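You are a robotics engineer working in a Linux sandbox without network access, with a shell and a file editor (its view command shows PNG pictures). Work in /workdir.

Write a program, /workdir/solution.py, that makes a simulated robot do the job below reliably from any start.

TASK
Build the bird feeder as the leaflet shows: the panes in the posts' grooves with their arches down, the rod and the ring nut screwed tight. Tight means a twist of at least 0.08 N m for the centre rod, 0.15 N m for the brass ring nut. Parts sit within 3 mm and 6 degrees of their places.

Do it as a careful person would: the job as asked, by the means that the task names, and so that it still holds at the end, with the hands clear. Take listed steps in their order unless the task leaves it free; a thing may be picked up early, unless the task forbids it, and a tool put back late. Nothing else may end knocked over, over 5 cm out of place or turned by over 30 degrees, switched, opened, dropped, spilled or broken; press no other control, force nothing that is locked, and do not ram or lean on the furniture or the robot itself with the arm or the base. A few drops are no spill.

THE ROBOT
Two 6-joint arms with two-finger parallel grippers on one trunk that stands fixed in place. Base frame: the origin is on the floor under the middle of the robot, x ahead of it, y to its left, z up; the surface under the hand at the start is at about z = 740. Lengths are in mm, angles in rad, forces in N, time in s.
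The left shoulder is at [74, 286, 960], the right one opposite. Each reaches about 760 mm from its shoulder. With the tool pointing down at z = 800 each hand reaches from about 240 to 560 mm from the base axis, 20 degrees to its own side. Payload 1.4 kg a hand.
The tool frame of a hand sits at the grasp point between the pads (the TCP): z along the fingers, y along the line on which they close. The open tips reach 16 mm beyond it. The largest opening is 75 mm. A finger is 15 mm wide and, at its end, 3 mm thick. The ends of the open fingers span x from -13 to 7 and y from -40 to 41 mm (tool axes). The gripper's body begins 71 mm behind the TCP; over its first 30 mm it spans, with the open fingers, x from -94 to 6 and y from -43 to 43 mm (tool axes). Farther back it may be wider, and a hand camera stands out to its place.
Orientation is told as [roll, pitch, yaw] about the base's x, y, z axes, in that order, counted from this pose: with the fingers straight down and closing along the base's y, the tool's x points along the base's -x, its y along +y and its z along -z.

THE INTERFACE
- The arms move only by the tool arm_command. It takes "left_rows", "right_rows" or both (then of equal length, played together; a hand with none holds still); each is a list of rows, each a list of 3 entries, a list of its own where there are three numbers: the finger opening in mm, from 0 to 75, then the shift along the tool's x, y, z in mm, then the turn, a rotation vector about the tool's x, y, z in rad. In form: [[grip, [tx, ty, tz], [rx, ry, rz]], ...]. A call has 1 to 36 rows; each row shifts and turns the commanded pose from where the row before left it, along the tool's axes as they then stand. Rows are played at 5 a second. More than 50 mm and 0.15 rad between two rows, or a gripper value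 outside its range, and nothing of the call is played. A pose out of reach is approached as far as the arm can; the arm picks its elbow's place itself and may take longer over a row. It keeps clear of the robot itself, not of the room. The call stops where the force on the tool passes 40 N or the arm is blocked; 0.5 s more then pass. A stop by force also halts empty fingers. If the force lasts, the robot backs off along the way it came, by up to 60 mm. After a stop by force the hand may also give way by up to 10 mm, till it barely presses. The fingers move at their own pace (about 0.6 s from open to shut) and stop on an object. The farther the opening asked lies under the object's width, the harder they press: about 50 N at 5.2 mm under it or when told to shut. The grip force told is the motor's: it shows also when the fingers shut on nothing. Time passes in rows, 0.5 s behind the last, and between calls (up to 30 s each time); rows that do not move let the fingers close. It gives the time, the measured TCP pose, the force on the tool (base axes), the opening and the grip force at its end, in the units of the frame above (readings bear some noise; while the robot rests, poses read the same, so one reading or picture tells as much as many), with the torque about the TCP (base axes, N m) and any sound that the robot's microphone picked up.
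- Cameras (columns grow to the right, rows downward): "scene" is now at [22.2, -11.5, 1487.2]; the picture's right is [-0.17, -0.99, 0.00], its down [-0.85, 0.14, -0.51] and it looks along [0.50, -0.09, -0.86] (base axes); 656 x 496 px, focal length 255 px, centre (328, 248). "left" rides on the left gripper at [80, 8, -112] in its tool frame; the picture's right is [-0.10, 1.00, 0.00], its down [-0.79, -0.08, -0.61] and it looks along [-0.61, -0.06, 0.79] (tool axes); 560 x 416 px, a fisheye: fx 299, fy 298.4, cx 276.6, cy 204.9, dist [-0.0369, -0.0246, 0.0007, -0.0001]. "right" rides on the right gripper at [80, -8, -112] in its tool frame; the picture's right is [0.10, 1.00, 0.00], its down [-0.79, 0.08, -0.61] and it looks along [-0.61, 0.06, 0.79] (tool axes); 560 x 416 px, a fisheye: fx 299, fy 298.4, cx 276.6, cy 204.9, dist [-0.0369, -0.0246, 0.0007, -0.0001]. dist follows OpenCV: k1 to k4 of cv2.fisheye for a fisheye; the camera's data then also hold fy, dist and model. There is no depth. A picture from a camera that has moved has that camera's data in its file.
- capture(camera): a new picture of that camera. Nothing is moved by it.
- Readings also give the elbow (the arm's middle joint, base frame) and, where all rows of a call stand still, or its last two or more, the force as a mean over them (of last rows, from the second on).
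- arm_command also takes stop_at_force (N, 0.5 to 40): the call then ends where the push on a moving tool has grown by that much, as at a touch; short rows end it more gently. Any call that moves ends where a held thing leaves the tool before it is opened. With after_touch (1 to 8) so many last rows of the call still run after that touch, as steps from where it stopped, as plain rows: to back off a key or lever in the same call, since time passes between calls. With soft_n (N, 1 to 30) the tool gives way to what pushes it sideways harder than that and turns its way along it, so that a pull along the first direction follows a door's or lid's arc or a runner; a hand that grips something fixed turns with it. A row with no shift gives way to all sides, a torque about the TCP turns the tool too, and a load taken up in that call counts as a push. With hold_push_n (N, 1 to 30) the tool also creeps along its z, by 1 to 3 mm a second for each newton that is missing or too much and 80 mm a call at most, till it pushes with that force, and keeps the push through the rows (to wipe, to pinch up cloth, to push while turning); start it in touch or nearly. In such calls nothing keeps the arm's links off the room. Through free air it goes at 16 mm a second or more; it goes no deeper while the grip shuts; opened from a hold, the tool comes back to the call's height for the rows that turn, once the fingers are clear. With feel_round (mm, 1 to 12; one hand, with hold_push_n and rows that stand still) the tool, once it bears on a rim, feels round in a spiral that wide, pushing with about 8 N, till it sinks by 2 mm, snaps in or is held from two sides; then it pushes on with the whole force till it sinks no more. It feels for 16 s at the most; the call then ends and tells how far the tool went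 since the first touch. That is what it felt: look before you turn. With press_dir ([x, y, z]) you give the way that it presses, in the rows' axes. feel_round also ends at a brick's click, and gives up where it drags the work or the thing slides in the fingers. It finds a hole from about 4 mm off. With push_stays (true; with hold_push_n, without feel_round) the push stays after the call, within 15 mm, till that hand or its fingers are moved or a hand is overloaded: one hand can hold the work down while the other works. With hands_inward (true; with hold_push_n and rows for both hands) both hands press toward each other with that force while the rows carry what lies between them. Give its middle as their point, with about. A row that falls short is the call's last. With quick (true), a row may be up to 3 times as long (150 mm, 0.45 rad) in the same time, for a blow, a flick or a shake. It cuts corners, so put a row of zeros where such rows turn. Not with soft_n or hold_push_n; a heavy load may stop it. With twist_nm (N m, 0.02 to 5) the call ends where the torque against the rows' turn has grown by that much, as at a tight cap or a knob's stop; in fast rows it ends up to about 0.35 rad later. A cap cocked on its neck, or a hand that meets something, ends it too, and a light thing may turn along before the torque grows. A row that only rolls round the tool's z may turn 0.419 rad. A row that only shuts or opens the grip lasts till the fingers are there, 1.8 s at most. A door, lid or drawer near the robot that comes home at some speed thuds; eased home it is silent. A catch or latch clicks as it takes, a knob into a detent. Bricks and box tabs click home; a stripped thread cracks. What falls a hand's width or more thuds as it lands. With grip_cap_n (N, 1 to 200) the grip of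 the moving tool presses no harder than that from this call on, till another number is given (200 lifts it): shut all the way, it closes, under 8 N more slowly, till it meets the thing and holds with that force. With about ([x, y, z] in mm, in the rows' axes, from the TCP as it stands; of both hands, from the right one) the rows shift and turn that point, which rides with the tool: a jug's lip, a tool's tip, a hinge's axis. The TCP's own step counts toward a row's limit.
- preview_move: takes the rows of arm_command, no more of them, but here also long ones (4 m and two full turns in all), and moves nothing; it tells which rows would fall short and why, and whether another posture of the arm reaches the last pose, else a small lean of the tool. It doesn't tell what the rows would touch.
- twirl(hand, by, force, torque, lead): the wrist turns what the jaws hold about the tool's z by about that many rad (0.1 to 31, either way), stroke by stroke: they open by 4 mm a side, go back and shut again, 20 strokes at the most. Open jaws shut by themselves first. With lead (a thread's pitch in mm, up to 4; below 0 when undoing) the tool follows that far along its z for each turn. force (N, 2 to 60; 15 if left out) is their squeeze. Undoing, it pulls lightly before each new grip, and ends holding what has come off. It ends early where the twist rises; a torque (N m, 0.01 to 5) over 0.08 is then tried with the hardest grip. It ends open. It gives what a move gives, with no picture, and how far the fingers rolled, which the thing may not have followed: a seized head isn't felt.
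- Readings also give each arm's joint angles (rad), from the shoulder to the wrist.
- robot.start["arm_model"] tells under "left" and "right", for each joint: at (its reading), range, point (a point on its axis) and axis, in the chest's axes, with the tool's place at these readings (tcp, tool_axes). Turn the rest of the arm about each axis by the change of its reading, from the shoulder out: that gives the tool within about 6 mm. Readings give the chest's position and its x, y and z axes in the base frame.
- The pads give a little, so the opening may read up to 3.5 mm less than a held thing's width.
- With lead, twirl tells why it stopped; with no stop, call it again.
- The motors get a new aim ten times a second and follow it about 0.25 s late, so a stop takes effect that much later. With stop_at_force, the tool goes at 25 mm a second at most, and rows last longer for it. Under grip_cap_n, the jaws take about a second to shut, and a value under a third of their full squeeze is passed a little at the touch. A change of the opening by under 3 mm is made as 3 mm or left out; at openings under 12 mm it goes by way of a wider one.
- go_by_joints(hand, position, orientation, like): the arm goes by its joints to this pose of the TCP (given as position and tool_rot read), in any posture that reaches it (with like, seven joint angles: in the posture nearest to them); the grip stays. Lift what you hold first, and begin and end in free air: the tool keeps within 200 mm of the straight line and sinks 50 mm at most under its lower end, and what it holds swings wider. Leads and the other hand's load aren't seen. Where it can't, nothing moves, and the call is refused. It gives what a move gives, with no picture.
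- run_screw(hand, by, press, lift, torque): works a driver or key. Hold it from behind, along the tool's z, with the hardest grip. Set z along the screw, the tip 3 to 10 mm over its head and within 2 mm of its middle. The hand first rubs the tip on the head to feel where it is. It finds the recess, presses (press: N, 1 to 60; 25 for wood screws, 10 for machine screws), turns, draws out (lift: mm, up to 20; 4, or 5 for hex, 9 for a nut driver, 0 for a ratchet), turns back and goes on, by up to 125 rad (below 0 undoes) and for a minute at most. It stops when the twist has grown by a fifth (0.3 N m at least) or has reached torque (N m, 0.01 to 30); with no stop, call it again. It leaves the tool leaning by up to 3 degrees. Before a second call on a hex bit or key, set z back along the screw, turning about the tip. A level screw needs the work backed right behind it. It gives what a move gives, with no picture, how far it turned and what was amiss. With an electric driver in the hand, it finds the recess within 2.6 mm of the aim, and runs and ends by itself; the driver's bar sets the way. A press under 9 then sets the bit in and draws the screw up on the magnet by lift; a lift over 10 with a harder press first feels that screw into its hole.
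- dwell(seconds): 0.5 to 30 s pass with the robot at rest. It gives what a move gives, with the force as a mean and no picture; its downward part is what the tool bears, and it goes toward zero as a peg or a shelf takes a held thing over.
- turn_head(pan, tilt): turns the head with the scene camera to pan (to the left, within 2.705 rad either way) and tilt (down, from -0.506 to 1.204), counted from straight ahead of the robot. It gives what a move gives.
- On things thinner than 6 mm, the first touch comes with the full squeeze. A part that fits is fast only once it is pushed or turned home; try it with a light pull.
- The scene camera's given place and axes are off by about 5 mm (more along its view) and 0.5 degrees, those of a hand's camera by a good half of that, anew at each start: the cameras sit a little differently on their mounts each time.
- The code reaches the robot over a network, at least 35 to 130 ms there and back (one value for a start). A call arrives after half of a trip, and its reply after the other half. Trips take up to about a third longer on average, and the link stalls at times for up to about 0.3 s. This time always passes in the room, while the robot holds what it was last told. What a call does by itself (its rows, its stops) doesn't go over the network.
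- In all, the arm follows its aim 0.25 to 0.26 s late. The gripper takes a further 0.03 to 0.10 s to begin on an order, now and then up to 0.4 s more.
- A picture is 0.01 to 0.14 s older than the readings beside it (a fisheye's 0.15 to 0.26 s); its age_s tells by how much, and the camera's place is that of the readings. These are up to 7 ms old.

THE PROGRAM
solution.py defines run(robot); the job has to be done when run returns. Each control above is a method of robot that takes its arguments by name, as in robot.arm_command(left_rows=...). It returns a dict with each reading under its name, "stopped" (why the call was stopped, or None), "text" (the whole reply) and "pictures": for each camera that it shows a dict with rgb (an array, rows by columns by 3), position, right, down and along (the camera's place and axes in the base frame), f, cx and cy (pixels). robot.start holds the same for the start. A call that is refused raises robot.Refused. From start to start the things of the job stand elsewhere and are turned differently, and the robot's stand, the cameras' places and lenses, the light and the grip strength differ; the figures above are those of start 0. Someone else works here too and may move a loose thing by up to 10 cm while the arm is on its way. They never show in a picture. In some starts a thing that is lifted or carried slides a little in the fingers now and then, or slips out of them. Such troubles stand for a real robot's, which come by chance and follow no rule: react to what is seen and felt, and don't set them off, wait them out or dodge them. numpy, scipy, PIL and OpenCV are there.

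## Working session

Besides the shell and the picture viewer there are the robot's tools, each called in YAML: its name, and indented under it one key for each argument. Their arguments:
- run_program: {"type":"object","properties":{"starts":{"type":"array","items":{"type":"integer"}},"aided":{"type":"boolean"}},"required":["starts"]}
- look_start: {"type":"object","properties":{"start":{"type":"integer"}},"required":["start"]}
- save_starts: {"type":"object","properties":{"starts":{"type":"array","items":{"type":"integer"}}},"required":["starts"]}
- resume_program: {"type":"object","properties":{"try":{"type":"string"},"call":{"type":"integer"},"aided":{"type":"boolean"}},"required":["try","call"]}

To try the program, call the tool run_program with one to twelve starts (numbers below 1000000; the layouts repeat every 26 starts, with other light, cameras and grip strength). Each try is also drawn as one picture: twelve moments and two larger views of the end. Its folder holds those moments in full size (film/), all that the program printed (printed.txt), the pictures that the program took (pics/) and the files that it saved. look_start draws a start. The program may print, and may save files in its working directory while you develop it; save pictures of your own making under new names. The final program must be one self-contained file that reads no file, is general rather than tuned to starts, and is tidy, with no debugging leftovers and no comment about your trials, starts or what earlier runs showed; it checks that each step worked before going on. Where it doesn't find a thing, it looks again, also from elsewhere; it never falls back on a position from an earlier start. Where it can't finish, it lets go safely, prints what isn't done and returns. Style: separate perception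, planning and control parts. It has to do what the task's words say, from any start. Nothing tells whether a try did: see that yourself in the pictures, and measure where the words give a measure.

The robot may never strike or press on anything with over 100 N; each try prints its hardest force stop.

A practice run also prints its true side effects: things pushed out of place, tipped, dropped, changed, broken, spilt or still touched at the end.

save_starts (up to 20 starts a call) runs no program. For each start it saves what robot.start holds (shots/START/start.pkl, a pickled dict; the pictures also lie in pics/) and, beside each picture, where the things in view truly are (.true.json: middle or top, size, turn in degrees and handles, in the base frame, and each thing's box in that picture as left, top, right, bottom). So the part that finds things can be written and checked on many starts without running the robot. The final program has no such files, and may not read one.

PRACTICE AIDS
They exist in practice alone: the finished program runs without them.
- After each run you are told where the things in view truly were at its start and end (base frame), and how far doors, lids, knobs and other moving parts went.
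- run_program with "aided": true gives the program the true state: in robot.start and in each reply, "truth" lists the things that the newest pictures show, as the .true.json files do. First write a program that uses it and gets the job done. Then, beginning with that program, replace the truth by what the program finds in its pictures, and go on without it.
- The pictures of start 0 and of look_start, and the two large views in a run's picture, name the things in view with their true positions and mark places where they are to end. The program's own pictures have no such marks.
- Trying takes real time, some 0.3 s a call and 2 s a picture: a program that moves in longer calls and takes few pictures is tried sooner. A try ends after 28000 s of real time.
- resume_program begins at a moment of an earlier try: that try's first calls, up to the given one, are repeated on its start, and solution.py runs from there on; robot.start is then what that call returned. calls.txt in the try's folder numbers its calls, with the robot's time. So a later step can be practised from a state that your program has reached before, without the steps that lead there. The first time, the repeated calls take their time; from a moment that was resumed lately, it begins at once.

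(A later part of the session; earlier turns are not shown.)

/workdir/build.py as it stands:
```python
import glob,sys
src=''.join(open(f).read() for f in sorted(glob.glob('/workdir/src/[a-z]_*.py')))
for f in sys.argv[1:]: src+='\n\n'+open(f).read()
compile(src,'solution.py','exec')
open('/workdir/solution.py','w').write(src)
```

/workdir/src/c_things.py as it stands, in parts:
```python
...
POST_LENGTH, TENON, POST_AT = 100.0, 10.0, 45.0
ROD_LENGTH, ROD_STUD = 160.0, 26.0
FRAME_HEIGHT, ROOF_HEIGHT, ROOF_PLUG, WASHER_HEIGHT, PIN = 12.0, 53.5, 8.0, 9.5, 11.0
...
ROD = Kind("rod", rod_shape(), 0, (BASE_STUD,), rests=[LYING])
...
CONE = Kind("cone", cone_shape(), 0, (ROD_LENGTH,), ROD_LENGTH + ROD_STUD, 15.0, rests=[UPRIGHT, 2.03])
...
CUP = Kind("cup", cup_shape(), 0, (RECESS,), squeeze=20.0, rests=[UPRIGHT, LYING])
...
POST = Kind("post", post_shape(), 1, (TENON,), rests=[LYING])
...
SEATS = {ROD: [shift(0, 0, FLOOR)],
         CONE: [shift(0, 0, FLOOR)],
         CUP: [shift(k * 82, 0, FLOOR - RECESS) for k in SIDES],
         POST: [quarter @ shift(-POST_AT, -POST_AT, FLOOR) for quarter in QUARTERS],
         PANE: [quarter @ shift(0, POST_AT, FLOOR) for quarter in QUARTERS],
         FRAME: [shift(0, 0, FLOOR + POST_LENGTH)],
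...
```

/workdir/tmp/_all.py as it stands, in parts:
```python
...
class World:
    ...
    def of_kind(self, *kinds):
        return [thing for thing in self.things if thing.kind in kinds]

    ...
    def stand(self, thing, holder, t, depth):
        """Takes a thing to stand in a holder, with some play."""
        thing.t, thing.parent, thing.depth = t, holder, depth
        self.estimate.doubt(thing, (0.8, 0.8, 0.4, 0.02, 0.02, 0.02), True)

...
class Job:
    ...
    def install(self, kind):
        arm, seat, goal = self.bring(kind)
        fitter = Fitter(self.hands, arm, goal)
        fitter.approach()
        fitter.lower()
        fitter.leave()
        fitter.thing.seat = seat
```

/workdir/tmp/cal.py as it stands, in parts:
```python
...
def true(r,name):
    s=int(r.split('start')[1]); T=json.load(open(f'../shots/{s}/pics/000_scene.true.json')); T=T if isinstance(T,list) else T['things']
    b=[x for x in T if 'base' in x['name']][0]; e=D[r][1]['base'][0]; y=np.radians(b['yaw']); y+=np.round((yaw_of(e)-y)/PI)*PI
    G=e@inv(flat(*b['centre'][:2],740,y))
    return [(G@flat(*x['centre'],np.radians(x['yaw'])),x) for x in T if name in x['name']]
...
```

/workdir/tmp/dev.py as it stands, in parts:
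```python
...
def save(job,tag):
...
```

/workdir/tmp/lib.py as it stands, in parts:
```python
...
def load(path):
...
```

```bash
cd /workdir; cat src/m_drive.py src/n_skills.py src/o_fit.py src/p_job.py; cat tmp/rec.py tmp/dev.py tmp/x1.py tmp/x2.py
```

```text
# ======================================================================================================================
# Control: playing paths as rows
# ======================================================================================================================

class Driver:
    """Moves the arms along paths of postures and keeps track of what they were last told."""

    SHAKE = np.outer([16, -13, 11, -9, 7, -6, 5, -4, 3, -2, 0], [1, 1, -1, 1, 1, 1]) / 1000
    DRAG = vec(3, 5, 2.4, 2.2, 1.5, 1) / 1000

    def __init__(self, robot, world):
        self.robot, self.world = robot, world
        self.aims = {arm: arm.q.copy() for arm in world.arms}
        self.grips = {arm: 75.0 for arm in world.arms}
        self.reply = robot.start

    def _rows(self, arm, postures):
        rows, before = [], self.aims[arm]
        for q in postures:
            for count in itertools.count(1):
                stops = np.linspace(before, q, count + 1)
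                tools = arm.forward(stops, nominal=True)
                ways = np.array([offset(a, b) for a, b in zip(tools, tools[1:])])
                if (np.linalg.norm(ways.reshape(-1, 2, 3), axis=2) < (49.5, 0.149)).all():
                    break
            rows += [(stop, [self.grips[arm], way[:3].tolist(), way[3:].tolist()]) for stop, way in zip(stops[1:], ways)]
            before = q
        return rows

    def play(self, arm, postures, **options):
        """Plays postures, one to a row; raises Trouble if the arm was stopped or could not follow."""
        rows = self._rows(arm, postures)
        for begin in range(0, len(rows), 36):
            stops, part = zip(*rows[begin:begin + 36])
            self.reply = self.robot.arm_command(**{arm.name + "_rows": list(part)}, **options)
            self.world.read(self.reply)
            self.aims[arm] = stops[-1]
            short = re.search("out of reach|would meet[^.\n]*", self.reply["text"])
            if self.reply["stopped"] or short:
                self.aims[arm] = arm.q.copy()
                raise Trouble("the %s arm stopped: %s" % (arm.name, self.reply["stopped"] or short.group()))

    def _finish(self, arm, postures, settle):
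        """Plays a path and comes to rest; to settle, a dying shake frees the joints of their friction."""
        goal = postures[-1]
        self.play(arm, np.vstack([postures, goal + self.SHAKE if settle else [goal]]))
        if settle:
            self.aims[arm] = goal + 0.7 * (arm.q - goal)

    def go(self, arm, goal, settle=False, without=()):
        """Goes to a posture by a clear route."""
        room = room_for(self.world, arm, without)
        gap = arm.gap if arm.held else max(arm.gap, self.grips[arm])
        legs = plan_route(room, arm, self.aims[arm], goal, gap, load_of(arm))
        rows = [paced(arm, postures, np.clip(10 + 2.2 * clear, 12, 46)) for postures, clear in legs]
        self._finish(arm, np.vstack(rows), settle)

    def _led(self, arm, postures):
        """Postures to ask for so that the joints, which lag by their friction, go through the given ones."""
        steps = np.diff(np.vstack([arm.q, postures]), axis=0)
        lead, led = np.clip(self.aims[arm] - arm.q, -self.DRAG, self.DRAG), []
        for q, change in zip(postures, steps):
            lead = np.clip(lead + 6 * change, -self.DRAG, self.DRAG)
            led.append(q + lead)
        return np.array(led)

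    def follow(self, arm, postures, top, push=None, **options):
        """Goes along a dense path of postures, pushing with some force on what is in the way."""
        rows = self._led(arm, paced(arm, postures, top))
        if push is not None:
            rows += [arm.jacobian(q).T @ np.r_[push / 1000, 0, 0, 0] / arm.STIFFNESS for q in rows]
        self.play(arm, np.vstack([rows, rows[-1]]), **options)

    def glide(self, arm, goal, top=20.0, push=None, settle=False):
        """Takes the tool straight to a pose."""
        postures = straight(arm, arm.tool.world(), goal)
        if settle:
            self._finish(arm, paced(arm, postures, top), True)
        else:
            self.follow(arm, postures, top, push)

    def effort(self, arm):
        """The force (N) and the torque round the TCP (N m) that an arm exerts, told by how its joints give."""
        jacobian = arm.jacobian(arm.q) / vec(1000, 1000, 1000, 1, 1, 1)[:, None]
        return np.linalg.solve(jacobian.T, arm.STIFFNESS * (self.aims[arm] - arm.q))

    def grip(self, arm, opening, force=200.0):
        self.grips[arm] = float(np.clip(opening, 0, 75))
        self.play(arm, [self.aims[arm]], grip_cap_n=force)

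    def turn_head(self, pan, tilt):
        self.world.read(self.robot.turn_head(pan=pan, tilt=tilt))

    def look(self, name):
        return self.world.view(name, self.robot.capture(camera=name)["pictures"][name])


# ======================================================================================================================
# Control: looking, taking and putting down
# ======================================================================================================================

def posture_for(arm, tool):
    q, margin = arm.inverse(tool)
    if margin < 0:
        raise Trouble("out of the %s arm's reach" % arm.name)
    return q


class Hands:
    """The skills that move things about."""

    def __init__(self, robot):
        self.world = World(robot.start)
        self.driver = Driver(robot, self.world)
        self.rng = np.random.default_rng(0)

    def park(self, arm, heading=1.0):
        goal = folded(arm, heading * arm.side)
        if arm.q[0] > goal[0] + 0.05 or np.abs(arm.q - goal)[1:].max() > 0.05:
            self.driver.go(arm, goal)

    def make_room(self, arm):
        self.park(self.world.other(arm))

    def glance(self, arm):
        """A picture of a hand's camera, and the holders and the base that it shows; they correct the arm's errors."""
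        view = self.driver.look(arm.name)
        return view, [mark for mark in self.world.of_kind(BASE, PERCH_BLOCK, *STOCK) if self.world.measure(view, mark)]

    def look_at(self, arm, point, distance, ignoring=(), wish=None):
        self.driver.go(arm, plan_look(self.world, arm, point, distance, self.rng, wish, ignoring))
        return self.glance(arm)

    def look_round(self, arm, thing, distances, point=None):
        """Looks at a thing from one side after another; yields each view and the marks seen in it."""
        sights = []

        def wish(postures, sight):
            return travel(postures, arm.q) / 1500 + 0.5 * sight[:, 2] + sum(
                2 * np.exp(-2 * ((sight - before) ** 2).sum(1)) for before in sights)

        self.make_room(arm)
        for distance in distances:
            aim = thing.middle() if point is None else point
            view, marks = self.look_at(arm, aim, distance, [thing, thing.parent], wish)
            sights.append(unit(aim - view.eye()))
            yield view, marks

    def nearer_arm(self, point):
        return min(self.world.arms, key=lambda arm: norm(point - arm.foot))

    def find(self, thing, arm=None):
        """Makes sure where a thing is; one that isn't there any more is forgotten."""
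        world, size = self.world, thing.shape.radius
        arm = arm or self.nearer_arm(thing.middle())
        for view, _ in self.look_round(arm, thing, (160 + size, 220 + size, 260 + size)):
            if (thing.parent and world.measure(view, thing)) or rediscover(world, view, thing):
                return
        if thing.kind is not BASE:
            world.things.remove(thing)
        raise Trouble("the %s isn't where it was" % thing.name)

    def close_on(self, hold, thing):
        """Brings a hand to a thing, with a last look from close by, and shuts it."""
        world, driver, arm = self.world, self.driver, hold.arm
        back = shift(0, 0, -BACK_OFF)
        driver.grips[arm] = min(hold.width + TAKE_GAP, 75.0)
        driver.go(arm, posture_for(arm, thing.world() @ hold.grasp @ back))
        view, marks = self.glance(arm)
        if thing not in marks and not world.measure(view, thing):
            world.estimate.doubt(thing, (5, 5, 5, 0.03, 0.03, 0.03))
            raise Trouble("the %s wasn't seen in front of the fingers" % thing.name)
        driver.glide(arm, thing.world() @ hold.grasp @ back @ back_on(0.4))
        driver.glide(arm, thing.world() @ hold.grasp, 8)
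        driver.grip(arm, 0, thing.kind.squeeze)
        if not -5 < arm.gap - hold.width < 3 or arm.gap < 0.8:
            gap = arm.gap
            self.let_go(arm, hold.width)
            world.estimate.doubt(thing, (5, 5, 5, 0.03, 0.03, 0.03))
            raise Trouble("the fingers shut to %.0f mm on the %s" % (gap, thing.name))

    def let_go(self, arm, width, gap=LEAVE_GAP):
        self.driver.grip(arm, width + gap)
        self.driver.glide(arm, arm.tool.world() @ shift(0, 0, -BACK_OFF))

    def check_held(self, arm):
        """Measures how the thing sits in a hand."""
        view, _ = self.glance(arm)
        return self.world.measure(view, arm.held, 0.4)

    def take(self, hold, thing):
        arm = hold.arm
        self.make_room(arm)
        self.close_on(hold, thing)
        self.world.grasped(hold, thing)
        self.driver.glide(arm, moved_by(arm.tool.world(), (thing.depth + LIFT) * Z), 8)
        self.check_held(arm)

    def hand_over(self, giver, posture, hold):
        thing, width = giver.held, giver.gap + 1
        self.make_room(giver)
        self.driver.go(giver, posture)
        self.close_on(hold, thing)
        giver.held = None
        self.world.grasped(hold, thing)
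        self.let_go(giver, width)
        self.check_held(hold.arm)

    def put_down(self, arm, t):
        thing, width = arm.held, arm.gap + 1
        self.make_room(arm)
        self.driver.go(arm, posture_for(arm, moved_by(t, 25 * Z) @ inv(thing.t)))
        self.driver.glide(arm, moved_by(t, -1.5 * Z) @ inv(thing.t), 6)
        arm.held = None
        self.world.lay(thing, t, 2.5, 0.05)
        self.let_go(arm, width, 14)

    def drag(self, hold, way):
        """Slides the base through some poses."""
        world, arm, base = self.world, hold.arm, self.world.base
        self.make_room(arm)
        self.close_on(hold, base)
        grasp = relative(arm.tool, base)
        try:
            self.driver.follow(arm, arm.inverse(way @ grasp)[0], 8)
        finally:
            t = arm.tool.world() @ inv(grasp)
            world.lay(base, flat(*t[:2, 3], TABLE, yaw_of(t)), 4.0, 0.05)
        self.driver.follow(arm, np.array([arm.q, arm.q]), 8)
        self.let_go(arm, hold.width)


def back_on(share):
    return shift(0, 0, share * BACK_OFF)


# ======================================================================================================================
# Control: fitting and screwing
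# ======================================================================================================================

class Fitter:
    """Puts the thing that an arm holds into its seat; goal is its pose there, in the base's frame."""

    TRIES = [(0, 0), (0, 0), (1.3, 0), (-1.3, 0), (0, 1.3), (0, -1.3)]

    def __init__(self, hands, arm, goal):
        self.hands, self.world, self.driver = hands, hands.world, hands.driver
        self.arm, self.thing, self.goal = arm, arm.held, goal

    def tool(self, height, aside=(0, 0)):
        return self.world.base.world() @ self.goal @ shift(*aside, height) @ inv(self.thing.t)

    def error(self):
        return offset(self.goal, relative(self.thing, self.world.base))

    def sight(self):
        """Measures the thing against the base."""
        view, marks = self.hands.glance(self.arm)
        return self.world.measure(view, self.thing, 0.4) and self.world.base in marks

    def align(self, height, aside=(0, 0)):
        for _ in range(4):
            self.driver.glide(self.arm, self.tool(height, aside), 8)
            if norm(self.error()[:2] - aside) < 0.5:
                break

    def approach(self):
        self.hands.make_room(self.arm)
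        self.driver.go(self.arm, posture_for(self.arm, self.tool(self.thing.kind.entry + LIFT)), True)
        self.sight()

    def get_past(self, catch):
        for aside in self.TRIES:
            self.align(catch + 2.5, aside)
            self.driver.glide(self.arm, self.tool(catch - 7, aside), 4)
            if self.error()[2] < catch - 3.5:
                return
            self.sight()
        raise Trouble("the %s doesn't go in" % self.thing.name)

    def lower(self):
        kind = self.thing.kind
        for catch in kind.catches:
            self.get_past(catch)
        self.driver.glide(self.arm, self.tool(kind.fall or -2), 8)
        if self.error()[2] > kind.fall + 2.5:
            raise Trouble("the %s stays too high" % self.thing.name)

    def leave(self):
        thing, base = self.thing, self.world.base
        self.arm.held = None
        self.world.stand(thing, base, self.goal, thing.kind.entry)
        self.world.estimate.doubt(base, (0.4, 0.4, 0, 0, 0, 0.003))
        self.hands.let_go(self.arm, self.arm.gap + 1)
        view, _ = self.hands.glance(self.arm)
        return self.world.measure(view, thing, 0.4)


# ======================================================================================================================
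# The job
# ======================================================================================================================

class Job:
    def __init__(self, robot):
        self.hands = Hands(robot)
        self.world, self.driver, self.rng = self.hands.world, self.hands.driver, self.hands.rng

    def look_over_table(self):
        for arm in self.world.arms:
            self.hands.park(arm, 1.6)
        self.driver.turn_head(0.0, 1.05)
        survey(self.world, self.driver.look("scene"), vec(500, 0, TABLE), 1000, 2.5)

    def begin(self):
        world = self.world
        world.zones = [Node(pose(), None, zone_shape((200, -1000, TABLE), (1400, 1000, 900)), "zone")]
        self.look_over_table()
        for arm in world.arms:
            for _ in self.hands.look_round(arm, world.base, (280, 240, 170, 170)):
                pass

    def take(self, thing, seats):
        world = self.world
        if world.unsure(thing) > 4:
            hold = plan_take(world, thing, [], self.rng)
            self.hands.find(thing, hold and hold.arm)
        hold = plan_take(world, thing, seats, self.rng)
        if hold is None:
            raise Trouble("the %s is out of reach" % thing.name)
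        self.hands.take(hold, thing)
        return hold.arm

    def place_base(self):
        world = self.world
        site = plan_site(world)
        for _ in range(12):
            error = offset(site, world.base.t)
            if norm(error[:2]) < 8 and abs(error[5]) < 0.07:
                return
            way = plan_slide(world, site)
            things = in_the_way(world, way)
            if things:
                arm = self.take(things[0], [])
                self.hands.put_down(arm, plan_spot(world, arm, swept_room(way), self.rng))
            else:
                hold, count = plan_drag(world, way)
                self.hands.drag(hold, way[:count])
                self.hands.find(world.base, hold.arm)

    def free_seats(self, kind):
        return [seat for seat in SEATS[kind] if not any(thing.seat is seat for thing in self.world.things)]

    def bring(self, kind):
        """Gets a thing of a kind into a hand that can put it into a free seat; gives that arm, the seat, and the goal."""
        world, seats = self.world, self.free_seats(kind)
        things = sorted((thing for thing in world.of_kind(kind) if thing.seat is None),
                        key=lambda thing: (not world.holder(thing), thing.middle()[0]))
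        thing = things[0]
        arm = world.holder(thing)
        wanted = [plan_pairing(world, things, seats)] if len(seats) > 1 and not arm else seats
        arm = arm or self.take(thing, wanted)
        for _ in range(3):
            cost, seat, goal = plan_seating(world, arm, wanted)
            if np.isfinite(cost):
                return arm, seat, goal
            taker = world.other(arm)
            wishes = np.minimum(seating_options(world, taker, thing, wanted), 20)
            over = plan_hand_over(world, thing, Hold(arm, inv(thing.t), arm.gap), wishes, self.rng)
            if over is None:
                break
            self.hands.hand_over(arm, *over[1:])
            arm = taker
        raise Trouble("no way to the seat for the " + thing.name)

    def install(self, kind):
        arm, seat, goal = self.bring(kind)
        fitter = Fitter(self.hands, arm, goal)
        fitter.approach()
        fitter.lower()
        fitter.leave()
        fitter.thing.seat = seat
# ---- development recorder
import pickle,time,os,zlib
np.set_printoptions(precision=2,suppress=True,linewidth=200)
class Recorder:
    def __init__(s,robot):
        s.r=robot; s.start=robot.start; s.Refused=robot.Refused; s.f=open('log.pkl','wb'); s.n=0; s.tag=''; s.t=0; s.wait=0
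        s.put(('start',{},robot.start,''))
    def put(s,x):
        r=dict(x[2]); r['pictures']={k:{**p,'rgb':cv2.imencode('.png',p['rgb'])[1]} for k,p in r.get('pictures',{}).items()}
        pickle.dump((x[0],x[1],r,x[3]),s.f); s.f.flush()
    def __getattr__(s,name):
        def call(**kw):
            t=time.time(); r=getattr(s.r,name)(**kw); s.wait+=time.time()-t; s.n+=1; s.t=r.get('time',s.t); s.put((name,kw,r,s.tag)); return r
        return call
# ---- development tail: logging, overlays, checkpoints
import traceback,json,sys
LOG=open('dev.txt','w'); DEPTH=[0]; REC=[None]
def log(*a):
    r=REC[0]; print(f'{r.n:4d} {r.t:6.1f}',' '*DEPTH[0],*a,file=LOG,flush=True)
def short(x):
    if isinstance(x,(Arm,Thing,Kind)): return x.name
    if isinstance(x,Hold): return f'{x.arm.name}{x.grasp[:3,3].round()}z{x.grasp[:3,2].round(2)}'
    if isinstance(x,np.ndarray): return str(x[:3,3].round(1)) if x.shape==(4,4) else str(x.round(2)) if x.size<=6 else f'<{len(x)}>'
    if isinstance(x,(float,np.floating)): return f'{x:.2f}'
    if isinstance(x,(tuple,list)): return '('+','.join(map(short,x))+')'
    if isinstance(x,(int,str,bool,np.bool_,type(None))): return str(x)
    return '.'
def traced(cls,name,after=None):
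    f=getattr(cls,name)
    def g(self,*a,**k):
        log(name,*map(short,a)); DEPTH[0]+=1
        try: r=f(self,*a,**k)
        except Trouble as e:
            if not getattr(e,'told',0): log('TROUBLE',e); e.told=1
            raise
        finally: DEPTH[0]-=1
        if after: after(self,r,*a)
        return r
    setattr(cls,name,g)
os.makedirs('dv',exist_ok=True)
def flush_view():
    if not CUR: return
    im,n=CUR.pop(); cv2.imwrite(f'dv/{n:04d}.jpg',im,[cv2.IMWRITE_JPEG_QUALITY,88])
CUR=[]
_look=Driver.look
def look(self,name):
    flush_view(); v=_look(self,name); im=cv2.resize(v.rgb.astype(np.uint8)[:,:,::-1],None,fx=1.5,fy=1.5,interpolation=cv2.INTER_CUBIC); CUR.append((im,REC[0].n)); return v
Driver.look=look
_try=World.try_fit
def try_fit(self,views,thing):
    r=_try(self,views,thing)
    if REC[0].n:
        old=thing.t; thing.t=old@step(r[2][3]); tr=Trace(views[0],thing,self.blinds()); tr.search(2)
        if len(tr.points)>(40 if thing.kind.shape.colour=='wood' else 0):
            log(f' fit {thing.name} n{len(tr.points)} sh{r[0]:.2f} su{r[1]:.0f} d{r[2][3][:3].round(1)}{(r[2][3][3:]*1000).round()}')
        if CUR:
            for u,o in zip(tr.pixels,(np.abs(tr.misfit())<1)&(tr.strength>0)): cv2.circle(CUR[0][0],tuple(np.rint(((u+.5)*1.5-.5)*16).astype(int)),12,((0,255,0) if r[0]>.45 else (0,255,255)) if o else (0,0,255),-1,cv2.LINE_AA,4)
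        thing.t=old
    return r
World.try_fit=try_fit
def globs():
    g={}
    for k,v in globals().items():
        if isinstance(v,Kind): g[id(v)]=(k,); g[id(v.shape)]=(k,'shape')
    for k,v in SEATS.items():
        for i,s in enumerate(v): g[id(s)]=(g[id(k)][0],i)
    return g
def save(job,tag):
    g=globs(); g[id(job.driver.robot)]=('robot',)
    class P(pickle.Pickler):
        def persistent_id(s,o):
            if isinstance(o,type) and o.__module__==Job.__module__: return ('cls',o.__name__)
            return g.get(id(o))
    r=job.driver.reply; job.driver.reply=None
    with open(f'cp{REC[0].n:04d}.pkl','wb') as f: P(f).dump(job)
    job.driver.reply=r; log('CHECKPOINT',tag)
def restore(path,robot):
    class U(pickle.Unpickler):
        def persistent_load(s,k):
            if k[0]=='robot': return robot
            if k[0]=='cls': return globals()[k[1]]
            o=globals()[k[0]]
            return o if len(k)==1 else o.shape if k[1]=='shape' else SEATS[o][k[1]]
    return U(open(path,'rb')).load()
def st(arm,d): return f'{arm.name} tcp{arm.tool.world()[:3,3].round(1)} gap{arm.gap:.1f} eff{d.effort(arm).round(2)}'
for n in 'find close_on take hand_over put_down drag let_go'.split(): traced(Hands,n)
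for n in 'approach get_past lower leave sight'.split(): traced(Fitter,n,lambda s,r,*a: log(' ->',short(r),'err',s.error()[:3].round(1),(s.error()[3:]*1000).round()))
for n in 'place_base bring install'.split(): traced(Job,n)
_glide=Driver.glide
def glide(self,arm,goal,*a,**k):
    _glide(self,arm,goal,*a,**k); t=arm.tool.world(); log(' glide off',(t[:3,3]-goal[:3,3]).round(1),(rotvec(t[:3,:3]@goal[:3,:3].T)*1000).round(),'eff',self.effort(arm).round(2))
Driver.glide=glide
_grip=Driver.grip
def grip(self,arm,*a,**k):
    _grip(self,arm,*a,**k); log(' grip',a,st(arm,self),'F',self.reply[arm.name+'_grip_force'])
Driver.grip=grip
def start_job(robot):
    REC[0]=robot=Recorder(robot)
    if robot.start.get('time',0)>0 or 'arm_model' not in robot.start:
        path,n=open('/workdir/tmp/resume.txt').read().split(); robot.n=int(n)
        return restore(f'/workdir/runs/{path}/cp{int(n):04d}.pkl',robot),True
    return Job(robot),False
def run(robot):
    job,resumed=start_job(robot)
    try: script(job,resumed)
    except Exception: s=traceback.format_exc(); log(s); print(s[-500:])
    flush_view(); r=REC[0]; print('calls',r.n,'sim',round(r.t),'wait',round(r.wait),'cpu',round(time.process_time()))
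def script(job,resumed):
    job.begin(); save(job,'begun')
    job.place_base(); save(job,'base')
    arm,seat,goal=job.bring(ROD); f=Fitter(job.hands,arm,goal); f.approach(); f.align(13); job.f=f; save(job,'rod over stud')
def script(job,resumed):
    f=job.f; arm=f.arm; D=job.driver; W=job.world; H=job.hands; rod=f.thing; R=D.robot
    def rep(tag):
        r=D.reply; extra=[l for l in r['text'].split('\n') if not re.match(r'(left_|right_|chest|head|time|right joints)',l)]
        print(tag,'lag',((D.aims[arm]-arm.q)*1000).round(),'F',r['right_force'],'M',r['right_moment'][2],'gap',arm.gap,extra or '',end=' ')
    D.grip(arm,24); arm.held=None; W.stand(rod,W.base,shift(0,0,FLOOR+4),10)
    g=arm.tool.world()
    for k in range(14):
        c=W.base.world()[:3,3]
        G=pose(c+(FLOOR+150)*Z,rotation_onto(g[:3,2],-Z)@g[:3,:3])@shift(2,0,0)
        path=arm.inverse([spun(G,c,x) for x in np.linspace(0,-3.4,40)])[0]
        D.grip(arm,0,25)
        D.follow(arm,path,49); rep(k)
        D.grip(arm,24); D.follow(arm,path[::-1],49); D.play(arm,[D.aims[arm]]*2)
        y=yaw_of(W.base.t); W.estimate.doubt(W.base,(1,1,0,0,0,.05))
        v,_=H.glance(arm); W.estimate.doubt(rod,(.1,.1,2,.001,.001,0),True); rod.t=shift(0,0,rod.t[2,3]); W.measure(v,rod); print('z',rod.t[2,3].round(2),'dyaw',round(yaw_of(W.base.t)-y,3))
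        if abs(yaw_of(W.base.t)-y)>.03: break
    H.park(arm); D.grips[W.left]=75
    for h,d in ((60,170),(190,130),(120,200)):
        H.look_at(W.left,c+h*Z,d,[rod,W.base],lambda q,s: -2*s[:,2])
    H.park(W.left)
    save(job,'x')
```

View /workdir/start0/pics/000_scene.png

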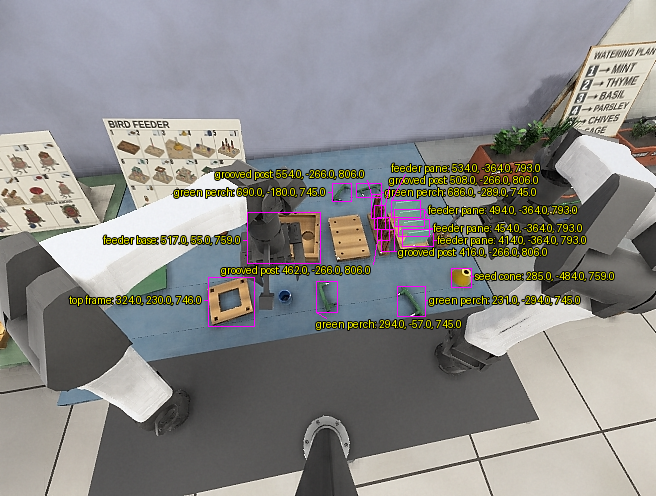

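```bash
cd /workdir; cat tmp/dv.py tmp/cp.py tmp/lib.py tmp/s2.py; ls runs; python3 - <<'E'
import json
d=json.load(open('shots/0/pics/000_scene.true.json')) if __import__('os').path.exists('shots/0/pics/000_scene.true.json') else None
import glob
print(glob.glob('shots/0/*'),glob.glob('shots/0/pics/*'))
print(str(d)[:3000])
E
```

```text
import sys,cv2,numpy as np,glob
run=sys.argv[1]; ims=[]
for n in sys.argv[2:]:
    im=cv2.imread(f'/workdir/runs/{run}/dv/{int(n):04d}.jpg')
    im=np.ascontiguousarray(im[::-1,::-1]) if im.shape[1]==840 else cv2.resize(im,(840,624))
    cv2.putText(im,n,(5,20),0,.7,(255,255,255),2); ims.append(im)
while len(ims)%2 and len(ims)>1: ims.append(ims[0]*0)
cv2.imwrite('/workdir/tmp/o.png',np.vstack([np.hstack(ims[i:i+2]) for i in range(0,len(ims),2)]))
from lib import *
import lib,_all
def restore(path):
    class U(pickle.Unpickler):
        def persistent_load(s,k):
            if k[0]=='robot': return None
            if k[0]=='cls': return getattr(_all,k[1])
            o=getattr(_all,k[0])
            return o if len(k)==1 else o.shape if k[1]=='shape' else SEATS[o][k[1]]
    return U(open('/workdir/runs/'+path,'rb')).load()
def views(run,cp,first,pick):
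    """yield (call, world, view) for chosen calls with the checkpoint's estimate; first = call number of log entry 0"""
    W=restore(f'{run}/cp{cp:04d}.pkl').world
    for i,(n,kw,r,tag) in enumerate(load(run)):
        if 'left_position' in r: W.read(r)
        if n=='capture' and i+first in pick: yield i+first,W,W.view(kw['camera'],r['pictures'][kw['camera']])
def zoom(view,things,W,point,half=60,scale=5,marks=True):
    c=view.project(point); x0,y0=np.clip(np.rint(c-half).astype(int),0,view.size-2*half)
    im=cv2.resize(view.rgb[y0:y0+2*half,x0:x0+2*half,::-1].astype(np.uint8),None,fx=scale,fy=scale,interpolation=cv2.INTER_CUBIC)
    for t in things:
        for u in Trace(view,t,W.blinds()).pixels: cv2.circle(im,tuple(np.rint(((u-(x0,y0)+.5)*scale-.5)*16).astype(int)),16,(0,255,0),-1,cv2.LINE_AA,4)
    return np.ascontiguousarray(im[::-1,::-1])
import glob,pickle,sys,time
_src=''.join(open(f).read() for f in sorted(glob.glob('/workdir/src/[a-z]_*.py')))
open('/workdir/tmp/_all.py','w').write(_src)
from _all import *
np.set_printoptions(precision=3,suppress=True,linewidth=200)
def campose(P): 
    M=np.stack([P['right'],P['down'],P['along']],1); u,_,vt=np.linalg.svd(M); return pose(P['position'],u@vt)
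def draw(view,traces,scale=2,crop=None,flip=True):
    im=cv2.resize(view.rgb.astype(np.uint8)[:,:,::-1],None,fx=scale,fy=scale,interpolation=cv2.INTER_CUBIC)
    for tr in traces:
        if not len(tr.points): continue
        now=view.project(carry(tr.thing.world(),tr.points)); ok=(np.abs(tr.misfit())<1)&(tr.strength>0)
        for u,o in zip(now,ok): cv2.circle(im,tuple(np.rint(((u+.5)*scale-.5)*16).astype(int)),14,(0,255,0) if o else (0,0,255),-1,cv2.LINE_AA,4)
    if flip: im=im[::-1,::-1]
    if crop: im=im[int(crop[1]*scale):int(crop[3]*scale),int(crop[0]*scale):int(crop[2]*scale)]
    return np.ascontiguousarray(im)
def grid(ims,cols,out):
    ims=list(ims)
    while len(ims)%cols: ims.append(np.zeros_like(ims[0]))
    cv2.imwrite(out,np.vstack([np.hstack(ims[i:i+cols]) for i in range(0,len(ims),cols)]))
def load(path):
    out=[]
    with open(path if path.endswith('pkl') else f'/workdir/runs/{path}/log.pkl','rb') as f:
        while True:
            try: x=pickle.load(f)
            except EOFError: break
            for p in x[2].get('pictures',{}).values(): p['rgb']=cv2.imdecode(p['rgb'],1)
            out.append(x)
    return out
from lib import *
rng=np.random.default_rng(0)
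for s in (0,1,8):
    L=load(f'008_start{s}'); W=World(L[0][2])
    for n,kw,r,tag in L[1:]:
        if 'left_position' in r: W.read(r)
        if n=='capture' and tag=='scene':
            v=W.view('scene',r['pictures']['scene']); survey(W,v,vec(500,0,740),1000,2.5); break
    t0=time.time(); site=plan_site(W); way=plan_slide(W,site); print(s,'site',site[:3,3],round(yaw_of(site),2),len(way),[t.name for t in in_the_way(W,way)],round(time.time()-t0,1))
    for t in in_the_way(W,way): t.t=moved_by(t.t,(0,0,0)); 
    rem=in_the_way(W,way)
    for t in rem: W.things.remove(t)
    t0=time.time(); h,n=plan_drag(W,way); print(' drag',h.arm.name,h.grasp[:3,3],n,round(time.time()-t0,1))
    W.base.t=site
    for kind,seats in SEATS.items():
        seats=list(seats)
        things=sorted(W.of_kind(kind),key=lambda t:t.middle()[0])
        while things:
            t0=time.time(); seat=plan_pairing(W,things,seats) if len(seats)>1 else seats[0]; t1=time.time(); th=things.pop(0)
            h=plan_take(W,th,[seat],rng); t2=time.time(); txt='NO TAKE'
            if h:
                old=th.t,th.parent; th.t,th.parent=inv(h.grasp),h.arm.tool; h.arm.held=th; h.arm.gap=h.width
                c=plan_seating(W,h.arm,[seat])[0]; txt=f'{h.arm.name} tilt {angle_between((old[1].world() if old[1] else pose())[:3,:3]@old[0][:3,:3]@h.grasp[:3,2],-Z):.2f} seat cost {c:.1f}'
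                if not np.isfinite(c):
                    o=plan_hand_over(W,th,h,seating_options(W,W.other(h.arm),th,[seat]),rng); txt+=f' over {o[0]:.1f} at {h.arm.forward(o[1])[:3,3].round()}' if o else ' NO OVER'
                h.arm.held=None
            print(f'  {kind.name} seat {seat[:2,3].round()} {txt}  t {t1-t0:.1f} {t2-t1:.1f} {time.time()-t2:.1f}')
            th.t,th.parent=seat,W.base; seats=[x for x in seats if x is not seat]
002_start1
003_start1
004_start1
005_start13
005_start17
005_start9
006_start1
007_start1
007_start18
008_start0
008_start1
008_start8
009_start0
009_start1
009_start8
010_start0
011_start0
012_start0
013_start0
['shots/0/start.pkl', 'shots/0/pics'] ['shots/0/pics/000_scene.png', 'shots/0/pics/000_left.json', 'shots/0/pics/000_left.png', 'shots/0/pics/000_scene.json', 'shots/0/pics/000_scene.true.json', 'shots/0/pics/000_right.true.json', 'shots/0/pics/000_right.png', 'shots/0/pics/000_left.true.json', 'shots/0/pics/000_right.json']
{'time_s': 0.0, 'things': [{'name': 'feeder base', 'centre': [517.0, 55.0, 759.0], 'size': [240.0, 180.0, 39.0], 'yaw': -100.0, 'tilt': 0, 'foot_top_z': [740.0, 779.0], 'box': [247, 212, 320, 263]}, {'name': 'seed cone', 'centre': [285.0, -484.0, 759.0], 'size': [62.0, 62.0, 38.0], 'yaw': 143.0, 'tilt': 0, 'foot_top_z': [740.0, 778.0], 'box': [451, 268, 471, 287]}, {'name': 'grooved post', 'centre': [416.0, -266.0, 806.0], 'size': [16.0, 16.0, 120.0], 'yaw': 90.0, 'tilt': 0, 'foot_top_z': [746.0, 866.0], 'box': [381, 229, 394, 251]}, {'name': 'feeder pane', 'centre': [414.0, -364.0, 793.0], 'size': [80.0, 3.0, 98.0], 'yaw': -90.0, 'tilt': 2, 'foot_top_z': [744.0, 842.0], 'box': [402, 229, 433, 246]}, {'name': 'green perch', 'centre': [686.0, -289.0, 745.0], 'size': [100.0, 12.0, 37.0], 'yaw': 102.0, 'tilt':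 88, 'foot_top_z': [739.0, 752.0], 'box': [356, 183, 381, 197]}, {'name': 'grooved post', 'centre': [462.0, -266.0, 806.0], 'size': [16.0, 16.0, 120.0], 'yaw': 90.0, 'tilt': 0, 'foot_top_z': [746.0, 866.0], 'box': [377, 217, 389, 240]}, {'name': 'feeder pane', 'centre': [454.0, -364.0, 793.0], 'size': [80.0, 3.0, 98.0], 'yaw': -90.0, 'tilt': 2, 'foot_top_z': [744.0, 842.0], 'box': [398, 219, 429, 236]}, {'name': 'green perch', 'centre': [231.0, -294.0, 745.0], 'size': [100.0, 12.0, 37.0], 'yaw': 18.0, 'tilt': 88, 'foot_top_z': [739.0, 752.0], 'box': [397, 286, 425, 316]}, {'name': 'grooved post', 'centre': [508.0, -266.0, 806.0], 'size': [16.0, 16.0, 120.0], 'yaw': 90.0, 'tilt': 0, 'foot_top_z': [746.0, 866.0], 'box': [374, 205, 385, 229]}, {'name': 'feeder pane', 'centre': [494.0, -364.0, 793.0], 'size': [80.0, 3.0, 98.0], 'yaw': -90.0, 'tilt': 2, 'foot_top_z': [744.0, 842.0], 'box': [394, 209, 424, 226]}, {'name': 'green perch', 'centre': [690.0, -180.0, 745.0], 'size': [100.0, 12.0, 37.0], 'yaw': 140.0, 'tilt': 88, 'foot_top_z': [739.0, 752.0], 'box': [332, 183, 351, 201]}, {'name': 'grooved post', 'centre': [554.0, -266.0, 806.0], 'size': [16.0, 16.0, 120.0], 'yaw': 90.0, 'tilt': 0, 'foot_top_z': [746.0, 866.0], 'box': [371, 194, 381, 218]}, {'name': 'feeder pane', 'centre': [534.0, -364.0, 793.0], 'size': [80.0, 3.0, 98.0], 'yaw': -90.0, 'tilt': 2, 'foot_top_z': [744.0, 842.0], 'box': [391, 200, 420, 217]}, {'name': 'green perch', 'centre': [294.0, -57.0, 745.0], 'size': [100.0, 12.0, 37.0], 'yaw': -169.0, 'tilt': 88, 'foot_top_z': [739.0, 752.0], 'box': [316, 281, 337, 312]}, {'name': 'top frame', 'centre': [324.0, 230.0, 746.0], 'size': [116.0, 116.0, 12.0], 'yaw': 100.0, 'tilt': 0, 'foot_top_z': [740.0, 752.0], 'box': [208, 277, 254, 326]}, {'name': 'blue water cup',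 'centre': [692.0, 36.0, 757.0], 'size': [36.0, 36.0, 34.0], 'yaw': -84.0, 'tilt': 0, 'foot_top_z': [740.0, 774.0]}]}
```

```bash
cd /workdir; cat > tmp/x3.py <<'E'
def script(job,resumed):
    W=job.world
    rod=W.of_kind(ROD)[0]; rod.seat=SEATS[ROD][0]; W.stand(rod,W.base,rod.seat,10)
    for kind in (CONE,CUP,CUP,POST,POST,POST,POST):
        job.install(kind); save(job,kind.name)
E
sed -i 's/ROD_LENGTH, ROD_STUD = 160.0, 26.0/ROD_LENGTH, ROD_STUD = 161.0, 25.0/' src/c_things.py
echo "013_start0 293" > tmp/resume.txt; python3 build.py tmp/rec.py tmp/dev.py tmp/x3.py
```

```text
(no output)
```

resume_program:
  try: "013_start0"
  call: 293

```text
start 0: the program ran to its end; ended at 863 s after 140 calls; force stops 0; side effects: none; picture: runs/014_start0/film.png
truly, at the start (base frame, mm): feeder base middle [517.0, 55.0, 759.0], turned -100.0 degrees; seed cone middle [285.0, -484.0, 759.0], turned 143.0 degrees; grooved post middle [416.0, -266.0, 806.0], turned 90.0 degrees; feeder pane middle [414.0, -364.0, 793.0], turned -90.0 degrees; green perch middle [686.0, -289.0, 745.0], turned 102.0 degrees; grooved post middle [462.0, -266.0, 806.0], turned 90.0 degrees; feeder pane middle [454.0, -364.0, 793.0], turned -90.0 degrees; green perch middle [231.0, -294.0, 745.0], turned 18.0 degrees; grooved post middle [508.0, -266.0, 806.0], turned 90.0 degrees; feeder pane middle [494.0, -364.0, 793.0], turned -90.0 degrees; green perch middle [690.0, -180.0, 745.0], turned 140.0 degrees; grooved post middle [554.0, -266.0, 806.0], turned 90.0 degrees; feeder pane middle [534.0, -364.0, 793.0], turned -90.0 degrees; green perch middle [294.0, -57.0, 745.0], turned -169.0 degrees; top frame middle [324.0, 230.0, 746.0], turned 100.0 degrees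; blue water cup middle [692.0, 36.0, 757.0], turned -84.0 degrees
truly, at the end (base frame, mm): feeder base middle [326.0, 31.0, 759.0], turned -90.0 degrees; seed cone middle [326.0, 31.0, 784.0], turned 83.0 degrees; grooved post middle [371.0, -13.0, 815.0], turned 89.0 degrees; feeder pane middle [414.0, -364.0, 793.0], turned -90.0 degrees; green perch middle [686.0, -289.0, 745.0], turned 102.0 degrees; grooved post middle [280.0, -13.0, 815.0], turned 0.0 degrees; feeder pane middle [454.0, -364.0, 793.0], turned -90.0 degrees; grooved post middle [281.0, 76.0, 815.0], turned -89.0 degrees; feeder pane middle [494.0, -364.0, 793.0], turned -90.0 degrees; green perch middle [690.0, -180.0, 745.0], turned 140.0 degrees; grooved post middle [370.0, 77.0, 815.0], turned 180.0 degrees; feeder pane middle [534.0, -364.0, 793.0], turned -90.0 degrees; green perch middle [441.0, 332.0, 745.0], turned 120.0 degrees; top frame middle [345.0, 273.0, 746.0], turned 81.0 degrees; blue water cup middle [326.0, 114.0, 770.0], turned -159.0 degrees; blue water cup middle [326.0, -50.0, 770.0], turned -168.0 degrees
calls 433 sim 863 wait 306 cpu 13
```

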